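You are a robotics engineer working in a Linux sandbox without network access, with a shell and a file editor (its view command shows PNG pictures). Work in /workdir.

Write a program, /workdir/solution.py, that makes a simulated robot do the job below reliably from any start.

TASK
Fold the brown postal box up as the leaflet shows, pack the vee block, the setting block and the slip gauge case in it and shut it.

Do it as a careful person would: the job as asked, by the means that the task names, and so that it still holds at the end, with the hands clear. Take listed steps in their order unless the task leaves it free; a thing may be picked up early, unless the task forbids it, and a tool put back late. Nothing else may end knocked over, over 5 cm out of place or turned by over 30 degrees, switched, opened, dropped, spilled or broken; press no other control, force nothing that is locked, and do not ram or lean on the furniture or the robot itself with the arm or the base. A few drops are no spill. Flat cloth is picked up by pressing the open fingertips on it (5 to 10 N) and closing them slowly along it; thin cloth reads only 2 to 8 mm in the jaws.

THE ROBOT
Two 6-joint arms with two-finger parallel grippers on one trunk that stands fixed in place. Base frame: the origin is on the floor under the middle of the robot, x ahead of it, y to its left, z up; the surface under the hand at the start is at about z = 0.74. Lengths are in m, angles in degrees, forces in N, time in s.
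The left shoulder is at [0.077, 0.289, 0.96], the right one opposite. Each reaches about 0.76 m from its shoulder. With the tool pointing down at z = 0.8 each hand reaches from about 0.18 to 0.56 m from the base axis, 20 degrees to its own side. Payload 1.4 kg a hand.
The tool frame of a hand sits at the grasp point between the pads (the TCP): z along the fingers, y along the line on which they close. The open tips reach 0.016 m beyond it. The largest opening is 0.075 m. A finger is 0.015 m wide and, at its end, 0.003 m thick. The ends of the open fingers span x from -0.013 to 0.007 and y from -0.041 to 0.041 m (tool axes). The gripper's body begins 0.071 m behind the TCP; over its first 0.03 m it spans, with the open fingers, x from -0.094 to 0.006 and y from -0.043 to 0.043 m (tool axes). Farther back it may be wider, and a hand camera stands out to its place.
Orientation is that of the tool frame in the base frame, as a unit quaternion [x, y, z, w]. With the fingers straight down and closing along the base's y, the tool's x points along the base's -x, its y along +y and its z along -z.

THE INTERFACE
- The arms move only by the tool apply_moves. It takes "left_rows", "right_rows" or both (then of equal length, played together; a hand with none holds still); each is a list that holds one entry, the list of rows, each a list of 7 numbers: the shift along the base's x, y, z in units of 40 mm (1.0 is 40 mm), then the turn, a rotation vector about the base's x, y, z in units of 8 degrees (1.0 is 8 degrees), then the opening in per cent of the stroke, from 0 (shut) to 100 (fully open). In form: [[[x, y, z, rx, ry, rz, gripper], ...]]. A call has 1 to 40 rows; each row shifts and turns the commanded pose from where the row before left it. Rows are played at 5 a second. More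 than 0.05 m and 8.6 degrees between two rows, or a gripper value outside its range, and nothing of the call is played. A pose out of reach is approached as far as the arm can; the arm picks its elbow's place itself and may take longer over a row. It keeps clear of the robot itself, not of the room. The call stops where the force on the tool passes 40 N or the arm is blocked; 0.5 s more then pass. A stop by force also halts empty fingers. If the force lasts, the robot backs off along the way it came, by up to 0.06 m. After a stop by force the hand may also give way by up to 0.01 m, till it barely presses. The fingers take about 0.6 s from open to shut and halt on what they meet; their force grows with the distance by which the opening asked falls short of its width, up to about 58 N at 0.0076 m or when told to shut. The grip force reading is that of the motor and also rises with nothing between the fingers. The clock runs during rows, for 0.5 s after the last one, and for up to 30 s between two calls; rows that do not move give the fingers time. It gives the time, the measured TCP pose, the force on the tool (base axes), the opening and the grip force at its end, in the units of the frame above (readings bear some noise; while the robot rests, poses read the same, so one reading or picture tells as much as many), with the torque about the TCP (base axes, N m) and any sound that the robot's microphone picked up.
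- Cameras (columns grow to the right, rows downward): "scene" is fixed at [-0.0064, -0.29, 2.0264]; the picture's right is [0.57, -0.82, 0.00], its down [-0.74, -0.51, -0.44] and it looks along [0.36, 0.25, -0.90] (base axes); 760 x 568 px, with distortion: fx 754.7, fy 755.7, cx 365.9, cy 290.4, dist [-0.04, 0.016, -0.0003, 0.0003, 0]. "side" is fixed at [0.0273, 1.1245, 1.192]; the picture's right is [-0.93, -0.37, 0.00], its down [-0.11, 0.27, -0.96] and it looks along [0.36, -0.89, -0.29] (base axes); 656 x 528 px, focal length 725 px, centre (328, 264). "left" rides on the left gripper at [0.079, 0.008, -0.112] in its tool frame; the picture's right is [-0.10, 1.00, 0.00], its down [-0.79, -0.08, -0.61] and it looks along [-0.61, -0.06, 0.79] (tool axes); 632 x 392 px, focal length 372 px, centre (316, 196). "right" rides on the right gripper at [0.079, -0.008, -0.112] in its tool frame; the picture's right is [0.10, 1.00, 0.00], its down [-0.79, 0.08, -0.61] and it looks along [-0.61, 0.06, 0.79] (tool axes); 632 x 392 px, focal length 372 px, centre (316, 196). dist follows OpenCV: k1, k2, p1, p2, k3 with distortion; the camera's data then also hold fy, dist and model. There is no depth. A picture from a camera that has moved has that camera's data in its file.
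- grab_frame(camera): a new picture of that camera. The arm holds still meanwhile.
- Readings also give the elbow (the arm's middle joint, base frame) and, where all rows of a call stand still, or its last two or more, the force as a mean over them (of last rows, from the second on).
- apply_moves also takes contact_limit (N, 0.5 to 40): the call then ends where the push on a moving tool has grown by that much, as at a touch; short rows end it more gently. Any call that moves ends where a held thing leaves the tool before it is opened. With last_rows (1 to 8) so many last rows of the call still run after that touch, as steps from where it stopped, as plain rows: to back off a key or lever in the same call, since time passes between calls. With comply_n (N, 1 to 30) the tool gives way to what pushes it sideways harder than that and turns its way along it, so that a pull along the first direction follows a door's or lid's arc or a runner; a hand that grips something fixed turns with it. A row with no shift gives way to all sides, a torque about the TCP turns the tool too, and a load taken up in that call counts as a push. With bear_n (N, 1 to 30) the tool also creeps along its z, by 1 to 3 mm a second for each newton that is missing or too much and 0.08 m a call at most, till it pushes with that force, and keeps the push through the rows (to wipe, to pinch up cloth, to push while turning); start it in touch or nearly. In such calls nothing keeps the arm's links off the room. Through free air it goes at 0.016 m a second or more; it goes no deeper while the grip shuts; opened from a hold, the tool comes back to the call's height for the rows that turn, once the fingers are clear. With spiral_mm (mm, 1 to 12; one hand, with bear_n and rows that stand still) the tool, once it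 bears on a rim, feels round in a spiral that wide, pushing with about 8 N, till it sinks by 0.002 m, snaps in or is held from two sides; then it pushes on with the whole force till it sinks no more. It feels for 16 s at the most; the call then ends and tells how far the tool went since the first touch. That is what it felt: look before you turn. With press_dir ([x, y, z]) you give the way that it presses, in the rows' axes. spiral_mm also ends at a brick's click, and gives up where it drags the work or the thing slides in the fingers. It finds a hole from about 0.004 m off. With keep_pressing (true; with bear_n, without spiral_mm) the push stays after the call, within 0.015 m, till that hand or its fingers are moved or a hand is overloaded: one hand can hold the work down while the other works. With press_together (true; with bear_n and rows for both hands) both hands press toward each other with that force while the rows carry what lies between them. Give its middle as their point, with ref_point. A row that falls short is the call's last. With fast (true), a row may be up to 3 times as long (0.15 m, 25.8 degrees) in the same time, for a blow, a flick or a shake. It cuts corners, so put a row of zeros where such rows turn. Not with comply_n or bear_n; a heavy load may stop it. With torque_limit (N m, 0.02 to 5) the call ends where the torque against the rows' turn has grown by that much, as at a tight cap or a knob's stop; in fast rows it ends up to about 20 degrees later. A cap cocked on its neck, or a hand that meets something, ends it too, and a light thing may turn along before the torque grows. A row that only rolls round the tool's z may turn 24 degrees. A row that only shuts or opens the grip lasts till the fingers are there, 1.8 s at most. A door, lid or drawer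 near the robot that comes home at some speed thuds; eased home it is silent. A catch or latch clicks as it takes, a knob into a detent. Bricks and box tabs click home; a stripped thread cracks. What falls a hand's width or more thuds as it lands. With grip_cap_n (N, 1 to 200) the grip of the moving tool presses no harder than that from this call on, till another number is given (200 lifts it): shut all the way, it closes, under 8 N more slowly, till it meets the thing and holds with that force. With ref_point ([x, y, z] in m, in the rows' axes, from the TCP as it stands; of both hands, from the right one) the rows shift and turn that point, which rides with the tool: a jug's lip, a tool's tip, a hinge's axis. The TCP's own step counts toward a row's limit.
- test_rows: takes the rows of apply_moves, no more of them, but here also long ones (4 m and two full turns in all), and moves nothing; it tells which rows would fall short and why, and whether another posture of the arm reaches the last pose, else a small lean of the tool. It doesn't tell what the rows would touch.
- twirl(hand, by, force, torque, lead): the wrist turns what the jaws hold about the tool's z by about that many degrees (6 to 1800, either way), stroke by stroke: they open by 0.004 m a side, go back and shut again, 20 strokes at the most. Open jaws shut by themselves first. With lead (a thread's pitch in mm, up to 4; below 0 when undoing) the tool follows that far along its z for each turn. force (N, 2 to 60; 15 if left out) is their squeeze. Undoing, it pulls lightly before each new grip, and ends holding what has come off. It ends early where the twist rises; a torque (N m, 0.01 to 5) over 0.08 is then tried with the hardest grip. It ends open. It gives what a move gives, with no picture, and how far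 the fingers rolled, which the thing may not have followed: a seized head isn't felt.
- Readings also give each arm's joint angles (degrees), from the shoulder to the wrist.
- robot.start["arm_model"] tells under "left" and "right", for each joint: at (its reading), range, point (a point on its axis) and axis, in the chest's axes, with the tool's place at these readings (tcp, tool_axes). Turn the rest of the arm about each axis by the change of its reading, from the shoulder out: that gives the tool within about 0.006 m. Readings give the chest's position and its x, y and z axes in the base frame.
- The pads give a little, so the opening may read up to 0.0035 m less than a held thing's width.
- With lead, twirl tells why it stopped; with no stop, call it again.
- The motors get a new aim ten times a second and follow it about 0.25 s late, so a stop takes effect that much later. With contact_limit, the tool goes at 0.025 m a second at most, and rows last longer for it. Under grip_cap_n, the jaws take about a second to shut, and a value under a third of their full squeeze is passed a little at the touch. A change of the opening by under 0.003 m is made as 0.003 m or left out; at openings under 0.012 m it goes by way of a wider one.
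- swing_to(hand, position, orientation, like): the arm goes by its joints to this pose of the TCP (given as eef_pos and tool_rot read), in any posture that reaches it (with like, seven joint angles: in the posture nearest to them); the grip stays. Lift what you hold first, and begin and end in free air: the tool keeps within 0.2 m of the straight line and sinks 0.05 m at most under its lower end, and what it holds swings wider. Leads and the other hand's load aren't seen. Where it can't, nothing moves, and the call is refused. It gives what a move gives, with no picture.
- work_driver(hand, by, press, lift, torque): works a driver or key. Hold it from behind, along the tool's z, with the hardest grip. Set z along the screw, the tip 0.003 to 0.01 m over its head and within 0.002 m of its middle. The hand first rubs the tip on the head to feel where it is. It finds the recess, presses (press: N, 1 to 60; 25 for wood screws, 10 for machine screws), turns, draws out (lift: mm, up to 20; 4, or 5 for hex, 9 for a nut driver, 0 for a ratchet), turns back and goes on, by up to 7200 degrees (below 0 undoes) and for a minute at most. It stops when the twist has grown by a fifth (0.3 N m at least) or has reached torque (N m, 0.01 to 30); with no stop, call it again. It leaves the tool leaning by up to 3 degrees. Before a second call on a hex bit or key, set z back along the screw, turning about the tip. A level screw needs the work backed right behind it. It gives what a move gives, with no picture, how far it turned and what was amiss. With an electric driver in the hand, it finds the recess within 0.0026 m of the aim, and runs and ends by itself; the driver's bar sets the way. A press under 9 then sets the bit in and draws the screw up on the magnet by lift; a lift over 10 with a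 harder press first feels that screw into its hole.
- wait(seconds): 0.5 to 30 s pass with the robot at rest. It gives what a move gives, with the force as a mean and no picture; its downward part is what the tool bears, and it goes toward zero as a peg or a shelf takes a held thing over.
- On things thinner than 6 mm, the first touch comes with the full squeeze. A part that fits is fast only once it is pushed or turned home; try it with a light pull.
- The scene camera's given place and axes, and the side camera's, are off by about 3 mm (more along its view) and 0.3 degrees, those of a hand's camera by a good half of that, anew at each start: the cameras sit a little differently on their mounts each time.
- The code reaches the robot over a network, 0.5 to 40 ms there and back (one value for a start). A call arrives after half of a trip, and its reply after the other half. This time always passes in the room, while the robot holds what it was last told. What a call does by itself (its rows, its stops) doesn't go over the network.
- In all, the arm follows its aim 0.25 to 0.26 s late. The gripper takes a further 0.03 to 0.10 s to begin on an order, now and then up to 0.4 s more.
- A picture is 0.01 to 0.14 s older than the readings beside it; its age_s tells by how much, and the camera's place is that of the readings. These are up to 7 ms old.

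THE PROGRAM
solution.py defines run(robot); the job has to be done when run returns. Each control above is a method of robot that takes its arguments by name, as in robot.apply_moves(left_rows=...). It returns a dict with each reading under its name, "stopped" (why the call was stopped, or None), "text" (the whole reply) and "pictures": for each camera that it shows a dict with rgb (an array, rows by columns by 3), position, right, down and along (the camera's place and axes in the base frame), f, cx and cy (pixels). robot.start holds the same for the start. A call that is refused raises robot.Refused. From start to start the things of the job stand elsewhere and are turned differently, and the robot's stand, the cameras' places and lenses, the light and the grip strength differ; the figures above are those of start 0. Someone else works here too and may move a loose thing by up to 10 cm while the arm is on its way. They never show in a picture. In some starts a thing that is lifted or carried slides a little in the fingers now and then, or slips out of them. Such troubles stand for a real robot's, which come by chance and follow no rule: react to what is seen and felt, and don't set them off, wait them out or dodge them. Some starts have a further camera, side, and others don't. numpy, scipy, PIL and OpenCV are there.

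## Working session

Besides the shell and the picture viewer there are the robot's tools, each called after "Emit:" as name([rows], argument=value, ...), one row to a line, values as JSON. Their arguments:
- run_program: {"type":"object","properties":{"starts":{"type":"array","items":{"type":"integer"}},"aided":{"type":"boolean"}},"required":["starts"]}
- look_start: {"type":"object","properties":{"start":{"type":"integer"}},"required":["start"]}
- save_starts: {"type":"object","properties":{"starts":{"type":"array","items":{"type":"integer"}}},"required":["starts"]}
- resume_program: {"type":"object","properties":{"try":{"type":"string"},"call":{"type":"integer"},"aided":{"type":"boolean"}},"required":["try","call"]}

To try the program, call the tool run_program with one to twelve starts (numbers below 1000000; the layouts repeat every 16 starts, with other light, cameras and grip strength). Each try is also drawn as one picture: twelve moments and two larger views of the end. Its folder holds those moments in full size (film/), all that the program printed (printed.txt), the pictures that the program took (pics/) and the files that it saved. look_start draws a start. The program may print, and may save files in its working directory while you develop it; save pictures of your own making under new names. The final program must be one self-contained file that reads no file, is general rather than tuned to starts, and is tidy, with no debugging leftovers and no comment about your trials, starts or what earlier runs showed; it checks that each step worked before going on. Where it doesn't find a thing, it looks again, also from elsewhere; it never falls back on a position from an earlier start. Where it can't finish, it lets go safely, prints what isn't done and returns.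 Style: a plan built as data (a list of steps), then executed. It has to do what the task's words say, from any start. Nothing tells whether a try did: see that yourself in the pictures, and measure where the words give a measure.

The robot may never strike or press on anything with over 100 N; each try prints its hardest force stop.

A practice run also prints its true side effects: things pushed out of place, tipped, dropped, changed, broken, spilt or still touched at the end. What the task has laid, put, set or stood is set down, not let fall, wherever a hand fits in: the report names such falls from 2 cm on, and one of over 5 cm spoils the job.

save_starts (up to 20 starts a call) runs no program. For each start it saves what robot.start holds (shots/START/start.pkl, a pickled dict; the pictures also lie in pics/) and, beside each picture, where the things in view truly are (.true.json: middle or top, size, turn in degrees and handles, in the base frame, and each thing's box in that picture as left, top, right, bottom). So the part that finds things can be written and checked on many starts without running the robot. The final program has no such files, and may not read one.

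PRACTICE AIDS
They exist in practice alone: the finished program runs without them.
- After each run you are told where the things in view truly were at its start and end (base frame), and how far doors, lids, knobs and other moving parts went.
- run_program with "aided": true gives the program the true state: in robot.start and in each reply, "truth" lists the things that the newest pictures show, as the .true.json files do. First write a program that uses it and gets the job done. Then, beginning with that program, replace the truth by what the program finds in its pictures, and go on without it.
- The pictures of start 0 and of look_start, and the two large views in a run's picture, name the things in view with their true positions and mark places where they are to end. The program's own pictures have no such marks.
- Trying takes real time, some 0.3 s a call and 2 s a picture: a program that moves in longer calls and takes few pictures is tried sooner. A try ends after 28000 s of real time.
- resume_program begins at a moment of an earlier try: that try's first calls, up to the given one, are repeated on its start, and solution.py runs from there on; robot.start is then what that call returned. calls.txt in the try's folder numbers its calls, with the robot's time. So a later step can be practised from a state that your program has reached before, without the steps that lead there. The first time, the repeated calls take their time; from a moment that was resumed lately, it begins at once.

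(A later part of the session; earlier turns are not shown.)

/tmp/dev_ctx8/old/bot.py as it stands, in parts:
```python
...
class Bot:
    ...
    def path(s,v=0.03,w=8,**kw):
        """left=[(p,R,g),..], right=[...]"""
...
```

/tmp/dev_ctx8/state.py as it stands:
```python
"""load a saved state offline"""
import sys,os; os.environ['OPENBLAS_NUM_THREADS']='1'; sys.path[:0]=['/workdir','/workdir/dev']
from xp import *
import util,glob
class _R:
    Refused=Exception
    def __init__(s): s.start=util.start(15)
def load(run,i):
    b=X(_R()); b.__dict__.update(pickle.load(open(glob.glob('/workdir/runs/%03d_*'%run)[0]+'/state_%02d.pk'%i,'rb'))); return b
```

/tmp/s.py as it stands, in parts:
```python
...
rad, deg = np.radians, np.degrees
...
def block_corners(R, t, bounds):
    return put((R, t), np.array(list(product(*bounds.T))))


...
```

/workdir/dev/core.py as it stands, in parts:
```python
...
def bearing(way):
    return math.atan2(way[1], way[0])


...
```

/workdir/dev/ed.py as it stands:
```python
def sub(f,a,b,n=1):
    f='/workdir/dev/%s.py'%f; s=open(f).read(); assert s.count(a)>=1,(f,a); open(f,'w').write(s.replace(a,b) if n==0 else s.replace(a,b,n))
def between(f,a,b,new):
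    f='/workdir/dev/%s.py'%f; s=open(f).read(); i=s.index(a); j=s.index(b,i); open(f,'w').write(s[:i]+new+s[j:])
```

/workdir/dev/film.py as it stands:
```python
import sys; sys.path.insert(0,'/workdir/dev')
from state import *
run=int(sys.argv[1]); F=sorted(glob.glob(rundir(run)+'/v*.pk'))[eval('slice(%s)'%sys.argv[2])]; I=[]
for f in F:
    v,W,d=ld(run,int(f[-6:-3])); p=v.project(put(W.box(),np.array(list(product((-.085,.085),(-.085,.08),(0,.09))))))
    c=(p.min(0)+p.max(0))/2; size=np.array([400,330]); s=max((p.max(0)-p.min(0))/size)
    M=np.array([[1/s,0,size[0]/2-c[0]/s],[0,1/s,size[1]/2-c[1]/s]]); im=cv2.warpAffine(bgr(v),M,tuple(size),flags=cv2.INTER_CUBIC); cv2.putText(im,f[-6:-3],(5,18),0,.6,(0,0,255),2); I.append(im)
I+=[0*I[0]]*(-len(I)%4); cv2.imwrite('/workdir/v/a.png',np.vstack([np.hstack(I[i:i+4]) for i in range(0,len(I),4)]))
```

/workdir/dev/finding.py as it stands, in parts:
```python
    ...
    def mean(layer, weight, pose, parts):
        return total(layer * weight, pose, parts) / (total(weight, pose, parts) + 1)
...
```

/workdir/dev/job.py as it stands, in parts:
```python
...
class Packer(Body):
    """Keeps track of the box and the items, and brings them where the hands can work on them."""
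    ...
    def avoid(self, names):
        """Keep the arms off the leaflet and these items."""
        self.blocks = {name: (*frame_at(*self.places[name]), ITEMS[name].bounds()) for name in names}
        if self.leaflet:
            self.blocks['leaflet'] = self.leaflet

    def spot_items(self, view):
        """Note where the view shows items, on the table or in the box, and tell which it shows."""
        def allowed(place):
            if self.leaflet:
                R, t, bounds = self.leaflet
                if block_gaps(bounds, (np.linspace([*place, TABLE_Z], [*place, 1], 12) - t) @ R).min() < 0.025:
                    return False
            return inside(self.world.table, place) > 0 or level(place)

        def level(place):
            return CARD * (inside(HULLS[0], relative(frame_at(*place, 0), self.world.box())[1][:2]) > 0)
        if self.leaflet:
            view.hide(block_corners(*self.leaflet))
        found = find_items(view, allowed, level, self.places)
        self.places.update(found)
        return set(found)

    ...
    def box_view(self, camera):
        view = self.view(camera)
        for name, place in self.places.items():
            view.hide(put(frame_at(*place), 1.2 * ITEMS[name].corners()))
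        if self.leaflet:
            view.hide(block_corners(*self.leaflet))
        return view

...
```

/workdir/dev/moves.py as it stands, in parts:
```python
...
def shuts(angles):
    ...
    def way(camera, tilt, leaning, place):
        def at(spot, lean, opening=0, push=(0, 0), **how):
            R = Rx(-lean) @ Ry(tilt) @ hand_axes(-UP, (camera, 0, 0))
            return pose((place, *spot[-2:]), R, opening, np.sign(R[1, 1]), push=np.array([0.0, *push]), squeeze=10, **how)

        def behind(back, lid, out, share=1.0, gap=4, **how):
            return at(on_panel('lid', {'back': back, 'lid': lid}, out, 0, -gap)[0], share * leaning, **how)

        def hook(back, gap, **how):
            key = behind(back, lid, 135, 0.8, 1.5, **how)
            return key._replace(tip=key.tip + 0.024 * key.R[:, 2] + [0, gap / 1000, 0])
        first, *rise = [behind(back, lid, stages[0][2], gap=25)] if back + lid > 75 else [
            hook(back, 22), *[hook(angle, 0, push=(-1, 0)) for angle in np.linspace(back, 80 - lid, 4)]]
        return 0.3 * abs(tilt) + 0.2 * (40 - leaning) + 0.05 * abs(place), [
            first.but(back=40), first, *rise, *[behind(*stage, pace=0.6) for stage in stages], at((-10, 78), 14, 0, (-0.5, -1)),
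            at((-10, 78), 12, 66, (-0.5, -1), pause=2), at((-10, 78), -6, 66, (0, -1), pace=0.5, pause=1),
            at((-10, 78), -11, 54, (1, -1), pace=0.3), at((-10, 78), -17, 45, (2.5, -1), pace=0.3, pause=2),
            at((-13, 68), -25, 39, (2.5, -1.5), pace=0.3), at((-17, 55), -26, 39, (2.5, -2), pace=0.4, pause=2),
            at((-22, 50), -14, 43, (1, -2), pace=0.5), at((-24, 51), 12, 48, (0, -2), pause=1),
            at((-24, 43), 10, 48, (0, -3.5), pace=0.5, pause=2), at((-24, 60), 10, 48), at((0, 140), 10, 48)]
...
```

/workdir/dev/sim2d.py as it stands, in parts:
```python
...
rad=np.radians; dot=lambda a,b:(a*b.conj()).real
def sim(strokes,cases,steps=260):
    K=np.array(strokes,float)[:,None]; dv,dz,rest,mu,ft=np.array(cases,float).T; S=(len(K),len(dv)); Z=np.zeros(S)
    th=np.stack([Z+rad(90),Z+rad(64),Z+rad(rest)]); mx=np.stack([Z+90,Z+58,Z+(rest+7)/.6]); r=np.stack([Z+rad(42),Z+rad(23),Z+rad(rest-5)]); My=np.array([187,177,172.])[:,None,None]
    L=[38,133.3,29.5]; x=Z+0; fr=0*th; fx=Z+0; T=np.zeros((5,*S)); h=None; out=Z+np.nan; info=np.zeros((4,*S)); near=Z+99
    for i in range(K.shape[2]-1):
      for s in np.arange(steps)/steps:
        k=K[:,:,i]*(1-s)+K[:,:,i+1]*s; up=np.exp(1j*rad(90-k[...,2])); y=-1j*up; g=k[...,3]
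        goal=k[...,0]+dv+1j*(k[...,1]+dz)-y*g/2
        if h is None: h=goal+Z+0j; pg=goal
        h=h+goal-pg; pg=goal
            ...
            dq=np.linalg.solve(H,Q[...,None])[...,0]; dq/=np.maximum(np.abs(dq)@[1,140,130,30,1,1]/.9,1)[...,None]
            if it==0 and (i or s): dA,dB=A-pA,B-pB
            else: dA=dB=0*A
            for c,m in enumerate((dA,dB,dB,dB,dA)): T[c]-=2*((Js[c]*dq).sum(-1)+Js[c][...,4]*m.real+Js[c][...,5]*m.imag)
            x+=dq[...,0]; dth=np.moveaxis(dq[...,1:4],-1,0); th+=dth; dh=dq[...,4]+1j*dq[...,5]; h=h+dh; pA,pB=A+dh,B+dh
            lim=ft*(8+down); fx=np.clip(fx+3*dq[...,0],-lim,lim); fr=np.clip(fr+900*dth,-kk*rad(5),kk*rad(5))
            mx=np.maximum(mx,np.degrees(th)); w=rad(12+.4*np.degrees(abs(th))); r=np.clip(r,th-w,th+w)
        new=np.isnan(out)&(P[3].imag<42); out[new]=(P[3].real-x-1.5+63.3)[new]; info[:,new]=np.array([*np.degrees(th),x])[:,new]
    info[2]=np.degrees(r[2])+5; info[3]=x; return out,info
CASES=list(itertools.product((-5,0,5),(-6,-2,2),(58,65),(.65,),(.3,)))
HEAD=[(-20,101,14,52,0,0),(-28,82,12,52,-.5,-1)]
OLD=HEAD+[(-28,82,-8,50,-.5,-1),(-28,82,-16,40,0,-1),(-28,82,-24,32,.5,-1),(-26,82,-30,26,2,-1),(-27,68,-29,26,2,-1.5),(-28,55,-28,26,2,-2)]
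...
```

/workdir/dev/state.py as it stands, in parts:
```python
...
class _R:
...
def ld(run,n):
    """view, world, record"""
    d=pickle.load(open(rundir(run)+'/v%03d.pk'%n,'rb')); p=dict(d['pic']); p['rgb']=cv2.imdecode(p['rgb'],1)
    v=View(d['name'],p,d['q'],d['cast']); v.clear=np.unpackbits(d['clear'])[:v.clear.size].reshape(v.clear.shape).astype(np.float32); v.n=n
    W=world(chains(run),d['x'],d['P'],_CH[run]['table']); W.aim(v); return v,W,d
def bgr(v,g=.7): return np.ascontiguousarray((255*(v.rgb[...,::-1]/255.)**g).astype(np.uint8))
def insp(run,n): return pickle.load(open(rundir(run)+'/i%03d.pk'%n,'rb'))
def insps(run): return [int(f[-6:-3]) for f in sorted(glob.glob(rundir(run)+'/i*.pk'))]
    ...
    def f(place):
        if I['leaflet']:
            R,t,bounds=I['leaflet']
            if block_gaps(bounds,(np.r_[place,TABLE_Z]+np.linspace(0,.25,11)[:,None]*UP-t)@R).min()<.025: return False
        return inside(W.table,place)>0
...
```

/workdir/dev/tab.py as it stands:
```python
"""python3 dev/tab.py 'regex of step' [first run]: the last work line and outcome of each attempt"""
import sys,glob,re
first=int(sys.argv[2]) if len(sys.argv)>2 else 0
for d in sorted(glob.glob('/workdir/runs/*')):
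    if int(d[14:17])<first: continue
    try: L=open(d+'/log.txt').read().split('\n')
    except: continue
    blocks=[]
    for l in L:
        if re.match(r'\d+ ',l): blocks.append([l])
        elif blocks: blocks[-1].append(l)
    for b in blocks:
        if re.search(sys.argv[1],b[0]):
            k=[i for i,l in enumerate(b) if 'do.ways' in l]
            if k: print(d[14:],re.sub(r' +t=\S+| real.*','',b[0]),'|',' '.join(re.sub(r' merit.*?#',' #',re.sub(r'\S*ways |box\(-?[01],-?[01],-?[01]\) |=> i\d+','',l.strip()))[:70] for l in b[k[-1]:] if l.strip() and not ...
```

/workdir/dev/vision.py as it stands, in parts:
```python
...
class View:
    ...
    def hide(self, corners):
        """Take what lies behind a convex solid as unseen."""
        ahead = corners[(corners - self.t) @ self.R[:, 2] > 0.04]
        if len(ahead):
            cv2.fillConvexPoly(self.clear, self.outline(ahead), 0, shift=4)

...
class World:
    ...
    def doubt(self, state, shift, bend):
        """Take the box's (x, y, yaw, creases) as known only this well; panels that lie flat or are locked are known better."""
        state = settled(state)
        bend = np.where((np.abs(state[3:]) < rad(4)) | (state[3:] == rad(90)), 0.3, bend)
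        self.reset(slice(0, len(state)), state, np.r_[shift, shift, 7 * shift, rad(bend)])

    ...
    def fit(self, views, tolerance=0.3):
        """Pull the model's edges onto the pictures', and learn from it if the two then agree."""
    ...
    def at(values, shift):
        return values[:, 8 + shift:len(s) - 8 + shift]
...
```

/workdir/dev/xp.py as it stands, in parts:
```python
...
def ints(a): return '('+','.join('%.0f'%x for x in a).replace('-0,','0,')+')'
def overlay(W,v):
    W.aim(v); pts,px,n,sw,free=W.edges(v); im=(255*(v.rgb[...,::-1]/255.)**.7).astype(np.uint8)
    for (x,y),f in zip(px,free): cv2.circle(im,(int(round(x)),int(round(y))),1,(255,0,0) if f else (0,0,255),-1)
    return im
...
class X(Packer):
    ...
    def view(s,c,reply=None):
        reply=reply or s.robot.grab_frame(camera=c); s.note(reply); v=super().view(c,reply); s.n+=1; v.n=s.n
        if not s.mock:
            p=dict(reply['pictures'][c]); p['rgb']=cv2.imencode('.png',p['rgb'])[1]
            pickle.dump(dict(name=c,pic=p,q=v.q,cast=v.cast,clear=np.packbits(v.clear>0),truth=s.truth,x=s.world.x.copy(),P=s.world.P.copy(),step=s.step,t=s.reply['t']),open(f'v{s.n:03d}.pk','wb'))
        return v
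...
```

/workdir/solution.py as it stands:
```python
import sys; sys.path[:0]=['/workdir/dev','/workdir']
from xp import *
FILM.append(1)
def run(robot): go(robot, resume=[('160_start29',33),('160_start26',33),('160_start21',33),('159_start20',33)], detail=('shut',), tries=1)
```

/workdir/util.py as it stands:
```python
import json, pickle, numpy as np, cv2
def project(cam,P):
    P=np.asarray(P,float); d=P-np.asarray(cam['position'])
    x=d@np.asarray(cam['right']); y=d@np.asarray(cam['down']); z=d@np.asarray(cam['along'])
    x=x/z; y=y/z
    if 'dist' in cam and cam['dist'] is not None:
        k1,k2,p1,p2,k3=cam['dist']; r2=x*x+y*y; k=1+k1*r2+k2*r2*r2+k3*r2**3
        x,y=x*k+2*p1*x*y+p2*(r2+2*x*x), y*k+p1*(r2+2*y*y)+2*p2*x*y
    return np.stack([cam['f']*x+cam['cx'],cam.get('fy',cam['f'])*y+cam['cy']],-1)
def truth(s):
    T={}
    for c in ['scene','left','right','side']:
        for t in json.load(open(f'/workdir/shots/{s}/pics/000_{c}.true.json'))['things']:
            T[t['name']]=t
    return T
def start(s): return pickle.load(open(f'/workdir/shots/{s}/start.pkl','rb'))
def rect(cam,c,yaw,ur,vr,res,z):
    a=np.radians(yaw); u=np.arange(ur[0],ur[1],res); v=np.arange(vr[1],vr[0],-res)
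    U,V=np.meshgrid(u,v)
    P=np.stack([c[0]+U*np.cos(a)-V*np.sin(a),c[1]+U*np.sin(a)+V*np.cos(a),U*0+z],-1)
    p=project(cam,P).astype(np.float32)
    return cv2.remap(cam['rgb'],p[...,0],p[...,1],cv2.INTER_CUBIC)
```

```bash
cd /workdir && cut -c1-150 runs/162_start29/log.txt | sed -E 's/ a\([^)]*\)//' | sed -n '2p;13,$p'
```

```text
  Fold.do.ways left room 24 merit 112 (joints) #10 (400,73,-12)
   (0,-20,101) l d(0,-1,1) F(0,0,-0) g0/38 box(-2,1,1) lid=56
   (0,-10,78) l d(-1,-6,1) F(0,1,-1) g0/38 box(-2,1,1) lid=66
   (0,-42,85) l d(0,3,-4) F(0,-1,0) g66/0 box(-2,1,1) 
   (0,-43,75) l d(0,0,-2) F(0,0,-0) g66/0 box(-2,1,1) 
  TEXT stopped in row 4 (left hand): the held thing left the tool; the commanded pose is now the measured one
   (-25,-389,220) r d(0,0,-0) F(0,0,0) g75/0 box(-2,1,1) bk=85 fl=93
   (0,-37,73) l d(0,8,5) F(0,0,-0) g53/4 box(-2,1,1) 
  TEXT stopped in row 5 (left hand): the held thing left the tool; the commanded pose is now the measured one
   (-25,-389,220) r d(-1,0,-1) F(0,0,0) g75/0 box(-2,1,1) bk=83 lid=72 fl=114
   (0,-32,71) l d(-1,10,0) F(0,1,-1) g44/2 box(-2,1,1) 
   (0,-31,60) l d(-2,9,1) F(0,1,-2) g38/2 box(-2,1,1) lid=77 fl=128
   (0,-35,46) l d(-1,8,1) F(0,1,-2) g38/4 box(-2,1,1) bk=86 lid=84
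   (0,-43,45) l d(0,12,3) F(0,-1,-3) g44/6 box(-2,1,1) fl=116
   (0,-47,56) l d(-2,10,-6) F(0,-1,-0) g47/0 box(-2,1,1) lid=91 fl=88
   (0,-48,47) l d(-5,7,-7) F(0,-1,-1) g47/0 box(-2,1,1) bk=88 lid=95 fl=84
   (0,-48,64) l d(2,-1,2) F(0,0,-1) g47/0 box(-2,1,1) 
   (0,-24,144) l d(1,0,-0) F(0,0,0) g47/0 box(-2,1,1) 
    => i197 box(0,-2,-0) be+=89 bk=87 lid=95 fl=84 peak 8
LEFT [] t=1223 real=175
```

```bash
cd /workdir && sed -i "s|F=sorted(glob.glob(rundir(run)+'/v\*.pk'))\[|F=[f for f in sorted(glob.glob(rundir(run)+'/v*.pk')) if pickle.load(open(f,'rb'))['name']=='right'][|; s/size=np.array(\[400,330\])/size=np.array([330,270])/" dev/film.py && python3 dev/film.py 162 "-11,-3"
```

```text
(no output)
```

View /workdir/v/a.png

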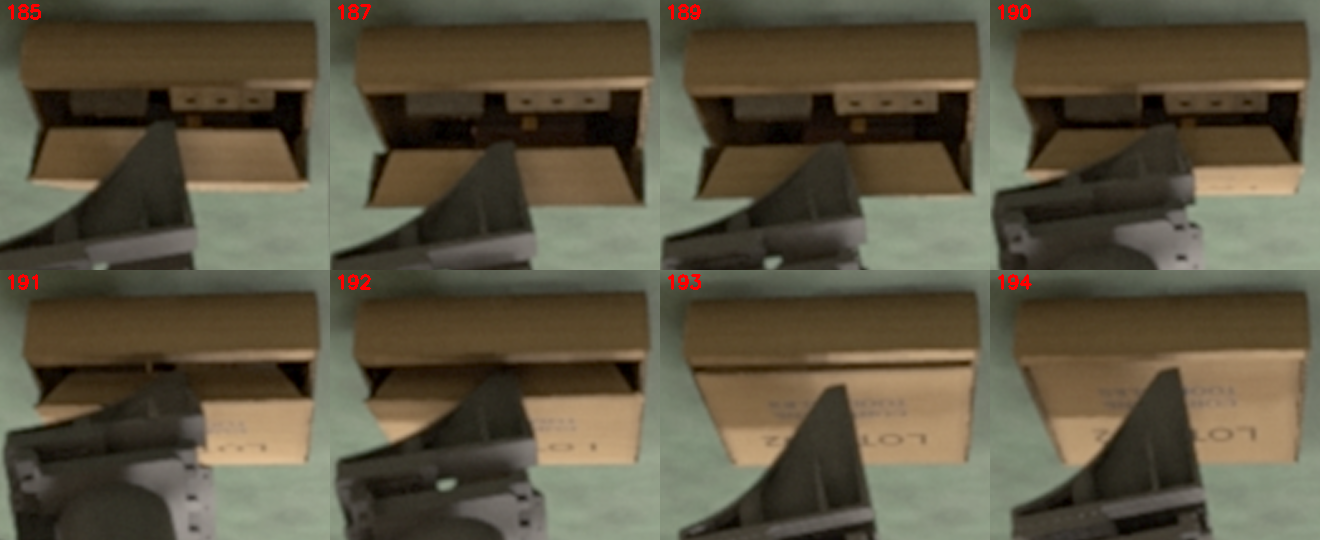

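```bash
cd /workdir && python3 - <<'E'
import sys; sys.path.insert(0,'dev')
from ed import *
sub('sim2d',"    info[2]=np.degrees(r[2])+5;","      TR.append(np.degrees(th).copy())\n    info[2]=np.degrees(r[2])+5;")
sub('sim2d',"def sim(","TR=[]\ndef sim(")
sub('sim2d',"F=.25*","F=.22*")
E
cat > /tmp/c.py <<'E'
import sys,os; os.environ['OPENBLAS_NUM_THREADS']='1'; sys.path.insert(0,'/workdir/dev')
from sim2d import *
np.set_printoptions(precision=0,suppress=True,linewidth=200)
C=[(dv,dz,58,mu,ft) for dv in (0,2,4) for dz in (-5,-2) for mu in (.5,.65,.8,1) for ft in (.3,.38)]
def S(*k): return [HEAD[0],(*k[0][:2],12,k[0][3],-.5,-1)]+[(*a,pz) for a,pz in zip(k,(-1,-1,-1,-1.5,-2))]+[(-22,50,-14,k[-1][3]+4,1,-2)]
NEW=S((-10,78,-6,66,0),(-10,78,-11,54,1),(-10,78,-17,45,2.5),(-13,68,-25,39,2.5),(-17,55,-26,39,2.5))
o,I=sim([OLD,NEW],C); T=np.array(TR)
a=np.r_[T[[2,3,4,6],2,0],T[[2,3,4],1,0],T[[2,3,4],2,1],T[[3,4,5],1,1]].T; real=np.array([66,73,87,89,71,74,78,93,114,128,72,77,84])
print(real)
for i in np.argsort(np.abs(a-real).sum(1))[:5]: print(a[i].round().astype(int),C[i],o[:,i],I[3,:,i])
E
python3 /tmp/c.py
```

```text
[ 66  73  87  89  71  74  78  93 114 128  72  77  84]
[ 66  73  86  69  74  78  79  88 109 122  68  75  87] (4, -5, 58, 0.5, 0.38) [-2. 18.] [7. 0.]
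[ 66  73  77  66  74  78  79  88 109 122  68  75  87] (4, -5, 58, 0.5, 0.3) [-7. 18.] [13.  0.]
[ 67  73  86  70  73  76  77  85 106 120  64  70  85] (4, -2, 58, 0.5, 0.38) [-3. 17.] [7. 0.]
[ 68  76  92  73  73  77  78  85 106 120  67  73  87] (4, -5, 58, 0.65, 0.38) [ 0. 17.] [6. 0.]
[ 68  76  90  72  73  77  78  85 106 120  67  73  87] (4, -5, 58, 0.65, 0.3) [-1. 17.] [11.  0.]
```

```bash
cd /workdir && cat > /tmp/c.py <<'E'
import sys,os; os.environ['OPENBLAS_NUM_THREADS']='1'; sys.path.insert(0,'/workdir/dev')
from sim2d import *
np.set_printoptions(precision=0,suppress=True,linewidth=200)
C=[(dv,dz,58,.62,.37) for dv in (-4,3,10) for dz in (-10,-4,2)]+[(3,-4,48,.62,.37),(3,-4,65,.62,.37),(3,-4,58,.4,.3),(3,-4,60,.9,.37)]
def S(*k): return [HEAD[0],(*k[0][:2],12,k[0][3],-.5,-1)]+[(*a,pz) for a,pz in zip(k,(-1,-1,-1,-1.5,-2))]+[(-22,50,-14,k[-1][3]+3,1,-2)]
X={'%d %d %d %.1f'%(z,a,g,p):S((-10,z,-6,66,0),(-10,z,-11,(a+66)/2,p/2),(-10,z,-17,a,p),(-13,68,-25,g,p),(-17,55,-26,g,p)) for z,a,g,p in ((78,45,39,2.5),(78,48,42,1.5),(80,48,42,1.5),(80,46,42,1.5),(80,46,44,1.5),(80,46,42,2.5),(80,46,44,2.5),(82,44,42,1.5),(80,46,40,1))}
o,I=sim(list(X.values()),C)
for i,k in enumerate(X): print('%-3s'%k,np.nan_to_num(o[i],nan=-99).round().astype(int),'rest',I[2,i,4].round(),I[2,i,:9].max().round(),'x',I[3,i].max().round())
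print(sim([OLD],C)[0].round())
E
python3 /tmp/c.py
```

```text
78 45 39 2.5 [12 10  9 18 16 14 -2  4  8  2 16 18 14] rest 65.0 67.0 x 16.0
78 48 42 1.5 [ 7  6  1 14 12  7 -2  0  4 -3 12 12  7] rest 61.0 63.0 x 12.0
80 48 42 1.5 [ 6  5  0 13 11  7 -2  2 12 11 12 12  6] rest 60.0 63.0 x 11.0
80 46 42 1.5 [ 7  5  0 13 11  7 -2  2 12 11 12 12  7] rest 60.0 63.0 x 11.0
80 46 44 1.5 [  5   2 -99  11   8   3  -2   1   8   7  10  11   3] rest 58.0 59.0 x 10.0
80 46 42 2.5 [ 9  7  3 14 12  8 -2  2 12 12 13 14  8] rest 61.0 63.0 x 15.0
80 46 44 2.5 [ 7  4 -2 12  9  4 -2  1  9  8 11 12  4] rest 58.0 59.0 x 14.0
82 44 42 1.5 [ 7  5 -1 12 11  6 -1  3 11 11 11 12  6] rest 60.0 62.0 x 10.0
80 46 40 1.0 [ 8  6  2 14 12 10 -2  4 14 12 12 14  9] rest 63.0 65.0 x 9.0
[[ -5.  -6.  -7.   0.  -1.  -3.   1.   4.   4. -10.   5.  -6.  14.]]
```

```bash
cd /workdir && python3 - <<'E'
import sys; sys.path.insert(0,'dev')
from ed import *
sub('moves',"(-10, 78)","(-10, 81)",0)
sub('moves',"-11, 54, (1, -1), pace=0.3), at((-10, 81), -17, 45, (2.5, -1)","-11, 56, (1, -1), pace=0.3), at((-10, 81), -17, 46, (1.5, -1)")
sub('moves',"-25, 39, (2.5, -1.5), pace=0.3), at((-17, 55), -26, 39, (2.5, -2)","-25, 41, (1.5, -1.5), pace=0.3), at((-17, 55), -26, 41, (1.5, -2)")
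sub('moves',"-14, 43, (1, -2)","-14, 44, (1, -2)")
from state import *
I=[]
for run,n in (((160,21),189),((160,24),173),((160,21),82),((160,29),92)):
    v,W,d=ld(run,n); im=overlay(W,v); m=[]; f=W.misfit; W.misfit=lambda v:(m.append(f(v)) or m[-1]); x0=W.x[:17].copy(); W.doubt(x0,.002,2); W.fit([v],1); print(run,n,m,ints([*(W.x-np.r_[x0,W.x[17:]])[:2]*1000,*deg(W.x[:17]-x0)[2:]])); I.append(np.vstack([im,overlay(W,v)]))
cv2.imwrite('v/a.png',cv2.resize(np.hstack(I),None,fx=.7,fy=.7,interpolation=cv2.INTER_AREA))
E
grep -n "    def edges" dev/vision.py; sed -n '/    def doubt/,/    def fit_mount/p' dev/vision.py | head -150
```

```text
(160, 21) 189 [np.float32(0.28141183)] (-1,2,0,0,0,0,1,0,-1,0,0,0,0,0,0,0,-2)
(160, 24) 173 [np.float32(0.23969907)] (-1,1,-1,0,0,0,1,0,2,0,0,0,0,0,0,0,0)
(160, 21) 82 [np.float32(0.18050307)] (-1,1,0,0,0,0,0,0,0,0,-1,0,0,2,-1,0,0)
(160, 29) 92 [np.float32(0.15699685)] (0,-1,0,0,0,0,0,0,0,-2,0,-1,0,0,0,0,0)
204:    def edges(self, view):
    def doubt(self, state, shift, bend):
        """Take the box's (x, y, yaw, creases) as known only this well; panels that lie flat or are locked are known better."""
        state = settled(state)
        bend = np.where((np.abs(state[3:]) < rad(4)) | (state[3:] == rad(90)), 0.3, bend)
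        self.reset(slice(0, len(state)), state, np.r_[shift, shift, 7 * shift, rad(bend)])

    def slacken(self, hand, waiting):
        """An arm sags differently in each new posture, but at its lookout as it did there before."""
        slack, usual = self.at[hand + ' slack'], self.at[hand + ' lookout']
        self.reset(slack, 0, SLACK)
        if waiting:
            self.x[slack], self.P[slack] = self.x[usual], self.P[usual]
            self.P[:, slack] = self.P[:, usual]
            self.P[slack, slack] += np.diag(0.1 * SLACK) ** 2

    def angles(self):
        return dict(zip(CREASES, deg(self.x[self.at['creases']])))

    def box(self, x=None):
        u, v, yaw = (self.x if x is None else x)[self.at['box']]
        return Rz(deg(yaw)), np.array([u, v, TABLE_Z])

    def joint_error(self, hand, q, nudge=0):
        return self.chains[hand].skew(q, self.x[self.at[hand + ' joints']] + nudge) + self.x[self.at[hand + ' slack']]

    def foot(self, hand):
        """The turn and shift by which a whole arm stands off its place."""
        error, shoulder = self.x[self.at[hand + ' foot']], self.chains[hand].points[1]
        return spin(error[3:]), shoulder + error[:3] - spin(error[3:]) @ shoulder

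    def arm(self, hand, q):
        """Where the tool and the joints truly are at these readings."""
        p, R, points, axes = self.chains[hand].forward(q + self.joint_error(hand, q))
        turn, shift = self.foot(hand)
        return p @ turn.T + shift, turn @ R, points @ turn.T + shift, axes @ turn.T

    def aim(self, view):
        """Put the view's camera where it truly is; return how its shift and turn against the box follow the state."""
        R, t = view.given
        J = np.zeros((6, len(self.x)))
        mount = self.x[self.at[view.name]] + self.x[self.at[view.name + ' play']]
        if view.name in HANDS:
            p0, R0 = self.chains[view.name].forward(view.q)[:2]
            p1, R1, points, axes = self.arm(view.name, view.q)
            R, t = R1 @ R0.T @ R, p1 + R1 @ R0.T @ (t - p0)
            J[:, self.at[view.name + ' slack']] = np.vstack([np.cross(axes, t - points).T, axes.T])
            errors = np.array([self.joint_error(view.name, view.q, nudge) for nudge in 1e-5 * np.eye(7, 6)])
            J[:, self.at[view.name + ' joints']] = J[:, self.at[view.name + ' slack']] @ (errors[:6] - errors[6]).T / 1e-5
            J[:, self.at[view.name + ' foot']] = np.block([[np.eye(3), -cross_matrix(t - points[1])], [0 * R, np.eye(3)]])
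        J[:, self.at[view.name]] = J[:, self.at[view.name + ' play']] = np.kron(np.eye(2), R)
        view.R, view.t = R @ spin(mount[3:]), t + R @ mount[:3]
        i = self.at['box'].start
        J[0, i] = J[1, i + 1] = J[5, i + 2] = -1
        J[:3, i + 2] = -np.cross(UP, view.t - self.box()[1])
        return J

    def fit_mount(self, view):
```

View /workdir/v/a.png

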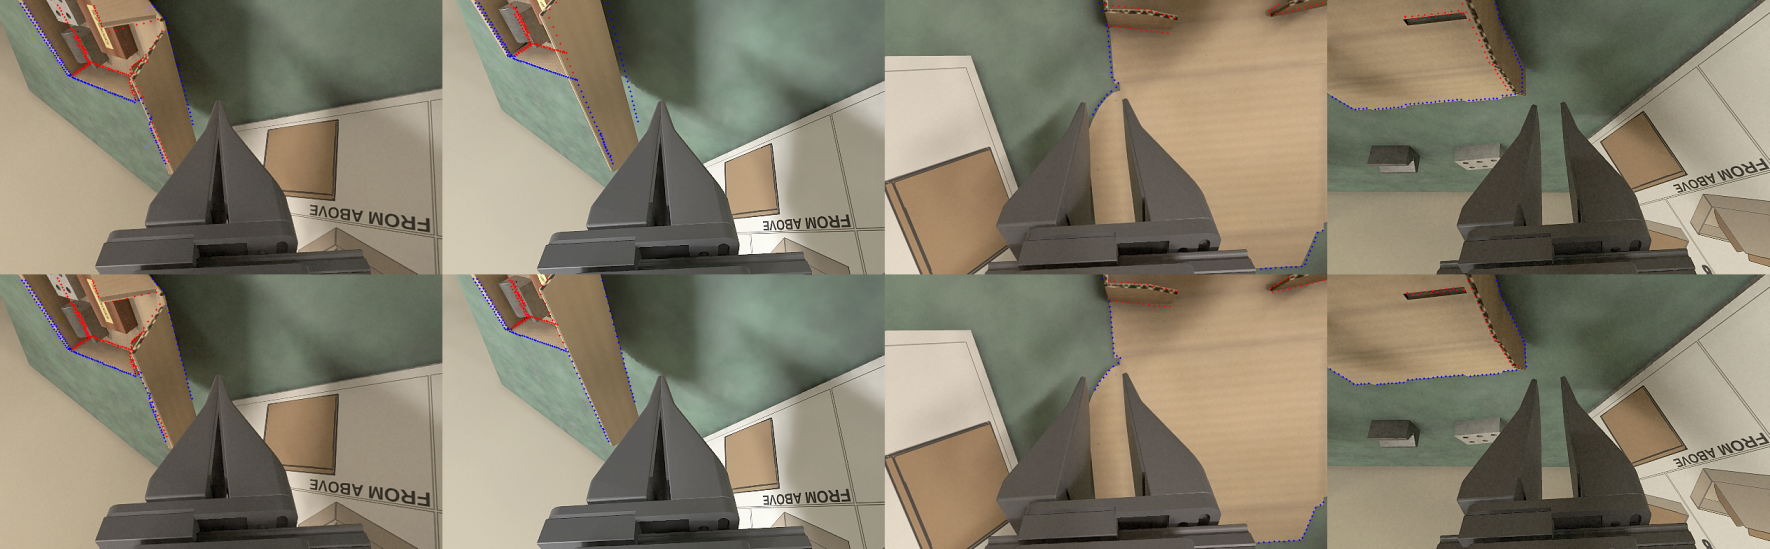

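```bash
cd /workdir && sed -n '/    def project/,/^class World/p;/    def misfit/,$p' dev/vision.py | head -120; python3 - <<'E'
import sys; sys.path.insert(0,'dev')
from state import *
I=[]
for run,n in (((160,21),189),((160,24),173),((160,21),82),((160,29),92)):
    v,W,d=ld(run,n); im=bgr(v); im[...,0]=np.where(v.clear>0,im[...,0],255); im[...,2]=np.where(v.card*v.clear>.5,255,im[...,2]); I.append(im); L=insp(run,insps(run)[0])['leaflet']; print(L[1],deg(bearing(L[0][:,0])),[(t['centre'],t['yaw']) for t in d['truth'] if 'leaflet' in t['name']],put(L[:2],L[2].mean(0)))
cv2.imwrite('v/a.png',cv2.resize(np.hstack(I),None,fx=.55,fy=.55,interpolation=cv2.INTER_AREA))
E
```

```text
    def project(self, points):
        d = (np.asarray(points) - self.t) @ self.R
        depth = np.maximum(d[..., 2], 1e-3)
        x, y = d[..., 0] / depth, d[..., 1] / depth
        k1, k2, p1, p2, k3 = self.dist
        r2 = np.minimum(x * x + y * y, 1.5)
        k = 1 + r2 * (k1 + r2 * (k2 + r2 * k3))
        return np.stack([x * k + 2 * p1 * x * y + p2 * (r2 + 2 * x * x),
                         y * k + p1 * (r2 + 2 * y * y) + 2 * p2 * x * y], -1) * self.f + self.c

    def rays(self, pixels):
        lens = np.array([[self.f[0], 0, self.c[0]], [0, self.f[1], self.c[1]], [0, 0, 1]])
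        xy = cv2.undistortPoints(np.array(pixels, float).reshape(-1, 1, 2), lens, self.dist)[:, 0]
        return np.c_[xy, np.ones(len(xy))] @ self.R.T

    def beyond(self, points, height=0.0):
        """The places on the table that are seen in line with these points."""
        rays = points - self.t
        return (self.t + rays * (TABLE_Z + height - self.t[2]) / np.minimum(rays[:, 2:], -0.002))[:, :2]

    def on_table(self, pixels, height=0.0):
        return self.beyond(self.t + self.rays(pixels), height)

    def outline(self, corners):
        """The outline of a convex solid, in sixteenths of a pixel."""
        return cv2.convexHull(np.int32(np.clip(self.project(corners), -2000, 2000) * 16))

    def hide(self, corners):
        """Take what lies behind a convex solid as unseen."""
        ahead = corners[(corners - self.t) @ self.R[:, 2] > 0.04]
        if len(ahead):
            cv2.fillConvexPoly(self.clear, self.outline(ahead), 0, shift=4)

    def total(self, layer, solids):
        """The sum of a layer over the pixels that these convex solids cover."""
        outlines = [self.outline(corners) for corners in solids]
        low, high = (np.clip(end(np.vstack(outlines)[:, 0], 0) // 16 + more, 0, self.size) for end, more in ((np.min, 0), (np.max, 2)))
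        cover = np.zeros((high - low)[::-1] + 1, np.uint8)
        for outline in outlines:
            cv2.fillConvexPoly(cover, np.int32(outline - 16 * low), 1, shift=4)
        return float((layer[low[1]:high[1], low[0]:high[0]] * cover[:-1, :-1]).sum())

    def holds(self, pixels, margin=2):
        return ((pixels >= margin) & (pixels <= self.size - 1 - margin)).all(-1)

    @staticmethod
    def sample(image, pixels):
        return map_coordinates(image, [pixels[..., 1], pixels[..., 0]], order=1, mode='nearest')


# The outline of a finger as its camera sees it, in mm: tool x, distance out from its pad, tool z.
FINGER = np.array([[5.5, 22.6, -48.5], [5.5, 19.7, -41.5], [5.5, 16, -32.5], [5.5, 11.7, -22.5], [5.5, 6.9, -9.5],
                   [5.5, 5.1, 1.5], [5.5, 2.7, 14.5], [5.5, 0, 14.5], [-5.3, 0, 14.5], [-10.7, 0, 8.5],
                   [-17.8, 0, 0.5], [-25.5, 0, -11.5], [-33.6, 0, -23.5]]) / 1000

SLACK = rad([0.1, 0.1, 0.12, 0.25, 0.25, 0.4])
PLAY = np.repeat([0.0004, 0.0015], 3)


class World:
    def misfit(self, views):
        """The share of the box in the pictures that is not where the model has it."""
        panels, explained, card = slabs(self.x[self.at['box']], self.angles()), 500, 500
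        for view in views:
            self.aim(view)
            pixels = np.stack(np.meshgrid(*[np.arange(2, end, 4) for end in view.size]), -1)
            top = np.uint8(inside(self.table, view.on_table(pixels)) > 0.015).reshape(pixels.shape[:2])
            evidence = (view.card - view.table) * view.clear * cv2.resize(top, view.card.shape[::-1])
            explained, card = explained + view.total(evidence, panels), card + evidence[evidence > 0].sum()
        return 1 - explained / card


def edge_offsets(view, pixels, normal, reach, free):
    """Along each normal, where card gives way to the table (at free edges) or to card of another shade."""
    far = int(np.ceil(reach.max(initial=3))) + 4
    s = np.arange(-far, far + 0.1, 0.5)
    line = pixels[:, None] + s[:, None] * normal[:, None]
    card, table, red = (view.sample(image, line) for image in (view.card, view.table, view.red))

    def at(values, shift):
        return values[:, 8 + shift:len(s) - 8 + shift]
    drop = (at(red, -2) - at(red, 2)) / np.maximum(at(red, -4), at(red, 4))
    score = np.maximum(at(card, -5), at(card, -8)) * np.where(
        free[:, None], np.maximum(at(table, 4), at(table, 8)) * np.maximum(drop, -0.7 * drop), np.abs(drop))
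    far_out = s[8:-8] / reach[:, None]
    offset, strength = peaks(score * (np.abs(far_out) <= 1) * view.holds(at(line, 0)) * (1 - 0.4 * far_out ** 2), s[8:-8])
    return offset, strength > 0.08


def peaks(score, s):
    """Where along s each row of scores is highest, and how high."""
    k = np.clip(score.argmax(1), 1, len(s) - 2)
    a, b, c = (score[np.arange(len(k)), k + d] for d in (-1, 0, 1))
    return s[k] + (s[1] - s[0]) * np.clip(0.5 * (a - c) / np.minimum(a - 2 * b + c, -1e-6), -1, 1), b


def robust_step(H, offset, scale, prior, pull):
    """The change of state that explains most of the offsets, and the information that it rests on."""
    step = np.zeros(len(pull))
    for _ in range(5):
        weight = 1 / (1 + ((offset - H @ step) / scale) ** 2) ** 2 / scale ** 2
        information = prior + H.T @ (H * weight[:, None])
        step = np.linalg.solve(information, H.T @ (weight * offset) + prior @ pull)
    return step, information
[0.5 0.4 0.7] -67.99999999998455 [([0.566, 0.438, 0.873], -69.0)] [0.6 0.4 0.9]
[0.5 0.4 0.7] -47.99999999998967 [([0.582, 0.471, 0.873], -46.0), ([0.695, 0.077, 0.523], -40.0)] [0.6 0.5 0.9]
[0.5 0.4 0.7] -67.99999999998455 [([0.566, 0.438, 0.873], -69.0)] [0.6 0.4 0.9]
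[0.6 0.  0.7] -91.99999999998472 [] [0.7 0.  0.9]
```

View /workdir/v/a.png

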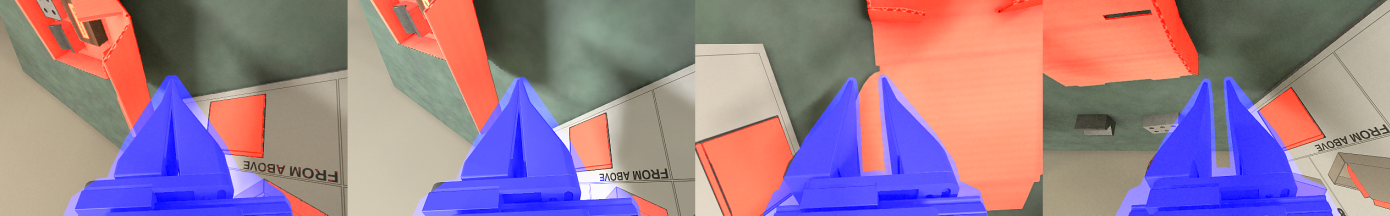

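```bash
cd /workdir && python3 - <<'E'
import sys; sys.path.insert(0,'dev')
from ed import *
sub('job',"""        if self.leaflet:
            view.hide(block_corners(*self.leaflet))
""","""        self.hide_leaflet(view)
""",0)
sub('job',"""    def spot_items(self, view):""","""    def hide_leaflet(self, view):
        if self.leaflet:
            corners = block_corners(*self.leaflet)
            view.hide(np.linspace(corners[:, None], corners, 17).reshape(-1, 3))

    def spot_items(self, view):""")
from state import *
from state import _R
for run,n in (((160,21),189),((160,21),193),((160,21),201),((160,24),173),((160,21),82),((160,29),92),((160,29),199),((159,29),61)):
    v,W,d=ld(run,n); b=Packer(_R()); I=insp(run,n+1); b.leaflet,b.places=I['leaflet'],I['places']; b.view=lambda c:v; b.box_view(0); m=[]; f=W.misfit; W.misfit=lambda v:(m.append(f(v)) or m[-1]); x0=W.x[:17].copy(); W.doubt(x0,.002,2); W.fit([v],1); print(run,n,'%.3f'%m[0])
E
grep -A8 "^25 " runs/160_start23/log.txt | cut -c1-250; grep -B1 -A3 "^25 " runs/160_start34/log.txt | cut -c1-200; grep -h -A3 "^18 " runs/160_start{21,27}/log.txt | cut -c1-150; python3 dev/tab.py 'lift the' 159 | cut -c1-170
```

```text
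(160, 21) 189 0.004
(160, 21) 193 0.001
(160, 21) 201 0.025
(160, 24) 173 0.008
(160, 21) 82 0.001
(160, 29) 92 0.011
(160, 29) 199 0.284
(159, 29) 61 0.002
25 turn the wing- in  t=824.3 call=331 real=2275
  Fold.do.ways left room 5 merit 100 (joints 5) #71 (409,60,29)
  TEXT left hand out of reach, approached as far as the arm can: row 5 (row 5: the arm would meet the robot's body; short by 0.006 m and 0.0 degrees)
    STOP l rows 16  (-81,194,111) -> (-74,189,72) cmd (-81,191,112) F0 (1,-3,2) F (-3,-1,3) q (49,-6,149,25,98,-61) g60
turn the wing- in: the left hand fell short
    => i118 box(4,-1,0) peak 20
25 turn the wing- in  t=850.7 call=344 real=2315
  Fold.do.ways left room 6 merit 99 (joints 6) #71 (412,61,30)
    => i122 box(0,4,2) w-=70 peak 19
26 turn the wing+ in  t=885.8 call=358 real=2376
  Fold.do.ways left room 16 merit 113 (joints 20) #59 (410,65,31)
    => i126 box(0,1,1) w+=72 peak 19
27 turn the flap in  t=921.4 call=372 real=2431
  Fold.do.ways left room 15 merit 110 (box) #176 (409,65,32)
    => i130 box(10,16,1) fl=59 peak 5
    => i120 box(1,1,-0) bk=40 peak 22
25 turn the wing- in  t=838.6 call=335 real=2331
  Fold.do.ways left room 9 merit 104 (joints 9) #89 (413,70,25)
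  TEXT stopped in row 16 (left hand): the held thing left the tool; the commanded pose is now the measured one
    => i124 box(23,-6,9) fl=-2 w-=57 peak 20
18 roll the inner wall over  t=725.8 call=323 real=1018
  Fold.do.ways right room 16 merit 105 (box 22) #6 (410,66,24)
  TEXT stopped in row 7 (right hand): the held thing left the tool; the commanded pose is now the measured one
  TEXT stopped in row 7 (right hand): the held thing left the tool; the commanded pose is now the measured one
--
18 roll the inner wall over  t=611.6 call=258 real=884
  Fold.do.ways right room 19 merit 99 (box 19) #0 (410,112,24)
  TEXT stopped in row 7 (right hand): the held thing left the tool; the commanded pose is now the measured one
    => i97 box(3,1,1) fr=89 tp=80 in=99 peak 24 | err tp+10 in-9
159_start18 1 lift the back ear- call=25 | right room 25 #23 (406,115,142)  be-=66 peak 25
159_start18 5 lift the front ear+ call=85 | left room 16 #20 (402,111,126)  fe+=44 peak 27
159_start20 1 lift the back ear- call=25 | left room 14 #20 (377,150,-55)  box(-2,0,2) be-=61 peak 25
159_start20 5 lift the front ear+ call=75 | right room 18 #23 (377,151,-52)  fe+=66 peak 24
159_start21 1 lift the back ear- call=25 | right room 17 #23 (328,158,156)  be-=67 peak 25
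159_start26 1 lift the back ear- call=25 | left room 18 #18 (402,198,-22)  be-=3 peak 25 | err be-+6
159_start26 1 lift the back ear- call=51 | left room 18 #18 (403,198,-22)  be-=40 peak 24
159_start26 1 lift the back ear- call=64 | left room 15 #19 (403,198,-22)  be-=59 peak 25
159_start26 5 lift the front ear+ call=123 | right room 14 #21 (407,148,-56)  fe+=66 peak 24
159_start27 1 lift the back ear- call=25 | left room 16 #0 (360,63,-75)  be-=59 peak 26
159_start29 1 lift the back ear- call=25 | left room 10 #18 (359,73,-60)  box(-2,0,2) be-=59 peak 25
159_start29 5 lift the front ear+ call=84 | right room 21 #21 (359,74,-57)  fe+=64 peak 24
159_start33 1 lift the back ear- call=25 | right room 16 #21 (402,68,134)  be-=67 peak 24
159_start33 5 lift the front ear+ call=108 | left room 16 #20 (395,75,135)  fe+=44 peak 26
159_start35 1 lift the back ear- call=25 | left room 9 #18 (397,93,-73)  box(-1,2,0) be-=64 peak 25
159_start35 5 lift the front ear+ call=76 | right room 17 #18 (399,88,-70)  fe+=62 peak 25
160_start21 1 lift the back ear- call=25 | right room 17 #23 (328,158,156)  be-=67 peak 25
160_start21 5 lift the front ear+ call=107 | left room 14 #8 (365,84,129)  fe+=59 peak 26
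160_start23 1 lift the back ear- call=25 | left room 15 #18 (387,79,-51)  be-=61 peak 25
160_start23 5 lift the front ear+ call=107 | right room 19 #21 (389,77,-49)  fe+=64 peak 24
160_start24 1 lift the back ear- call=25 | left room 19 #26 (400,187,11)  peak 25 | err be-+6
160_start24 1 lift the back ear- call=40 | left room 19 #26 (401,188,11)  be-=55 peak 24
160_start24 5 lift the front ear+ call=142 | right room 13 #21 (379,63,-38)  fe+=65 peak 24
160_start26 1 lift the back ear- call=25 | left room 18 #18 (402,199,-22)  peak 25 | err be-+6
160_start26 1 lift the back ear- call=51 | left room 18 #18 (402,199,-22)  be-=60 peak 25
160_start26 5 lift the front ear+ call=109 | right room 16 #21 (410,146,-55)  fe+=66 peak 24
160_start27 1 lift the back ear- call=25 | left room 16 #0 (360,63,-75)  be-=62 peak 25
160_start27 5 lift the front ear+ call=103 | right room 16 #21 (384,9,-55)  fe+=62 peak 24
160_start28 1 lift the back ear- call=25 | left room 16 #0 (359,68,-76)  be-=60 peak 25
160_start28 5 lift the front ear+ call=84 | right room 20 #21 (406,60,-54)  fe+=64 peak 25
160_start29 1 lift the back ear- call=25 | left room 10 #18 (357,74,-60)  box(-3,0,2) be-=43 peak 26
160_start29 1 lift the back ear- call=49 | left room 11 #18 (355,76,-57)  be-=61 peak 26
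160_start29 5 lift the front ear+ call=99 | right room 21 #21 (359,74,-57)  fe+=64 peak 24
160_start34 1 lift the back ear- call=25 | right room 26 #23 (402,118,142)  be-=67 peak 24
160_start34 5 lift the front ear+ call=96 | left room 14 #20 (392,122,127)  fe+=44 peak 27
```

```bash
cd /workdir && ls dev && wc -l dev/{core,model,vision,shape,finding,motion,moves,job,xp}.py && cat dev/build.py && cat dev/sol.sh
```

```text
__pycache__
brief.py
build.py
cal15.pk
camposes.py
core.py
ed.py
ev.py
ev2.py
ev3.py
evcal.py
evitems.py
evshow.py
feas.py
film.py
finding.py
fuzz.py
ident.py
ident2.py
job.py
lids.py
log.sh
maps.py
mock.py
model.py
mont.py
motion.py
moves.py
old
reinspect.py
replay.py
shape.py
showfound.py
showitems.py
showpacked.py
shuts.py
sides.py
sides2.py
sim2d.py
sol.sh
state.py
tab.py
top.py
vision.py
xp.py
   187 dev/core.py
   168 dev/model.py
   311 dev/vision.py
    63 dev/shape.py
   211 dev/finding.py
   410 dev/motion.py
   410 dev/moves.py
   557 dev/job.py
   130 dev/xp.py
  2447 total
"""concatenate the modules into solution.py"""
import re,sys
out=['''"""Folds the postal box as its leaflet shows, packs the three items in it and shuts it."""''']
for m in 'core model vision shape finding motion moves job'.split():
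    s=open(f'/workdir/dev/{m}.py').read()
    out.append(re.sub(r'^from \w+ import \*\n','',s).strip())
text=out[0]+'\n'+'\n\n\n'.join(out[1:])+'\n'
compile(text,'solution.py','exec')
open(sys.argv[1] if len(sys.argv)>1 else '/workdir/solution.py','w').write(text); print(text.count('\n'),'lines')
#!/bin/bash
cat > /workdir/solution.py <<F
import sys; sys.path[:0]=['/workdir/dev','/workdir']
from xp import *
$2
def run(robot): go(robot, $1)
F
```

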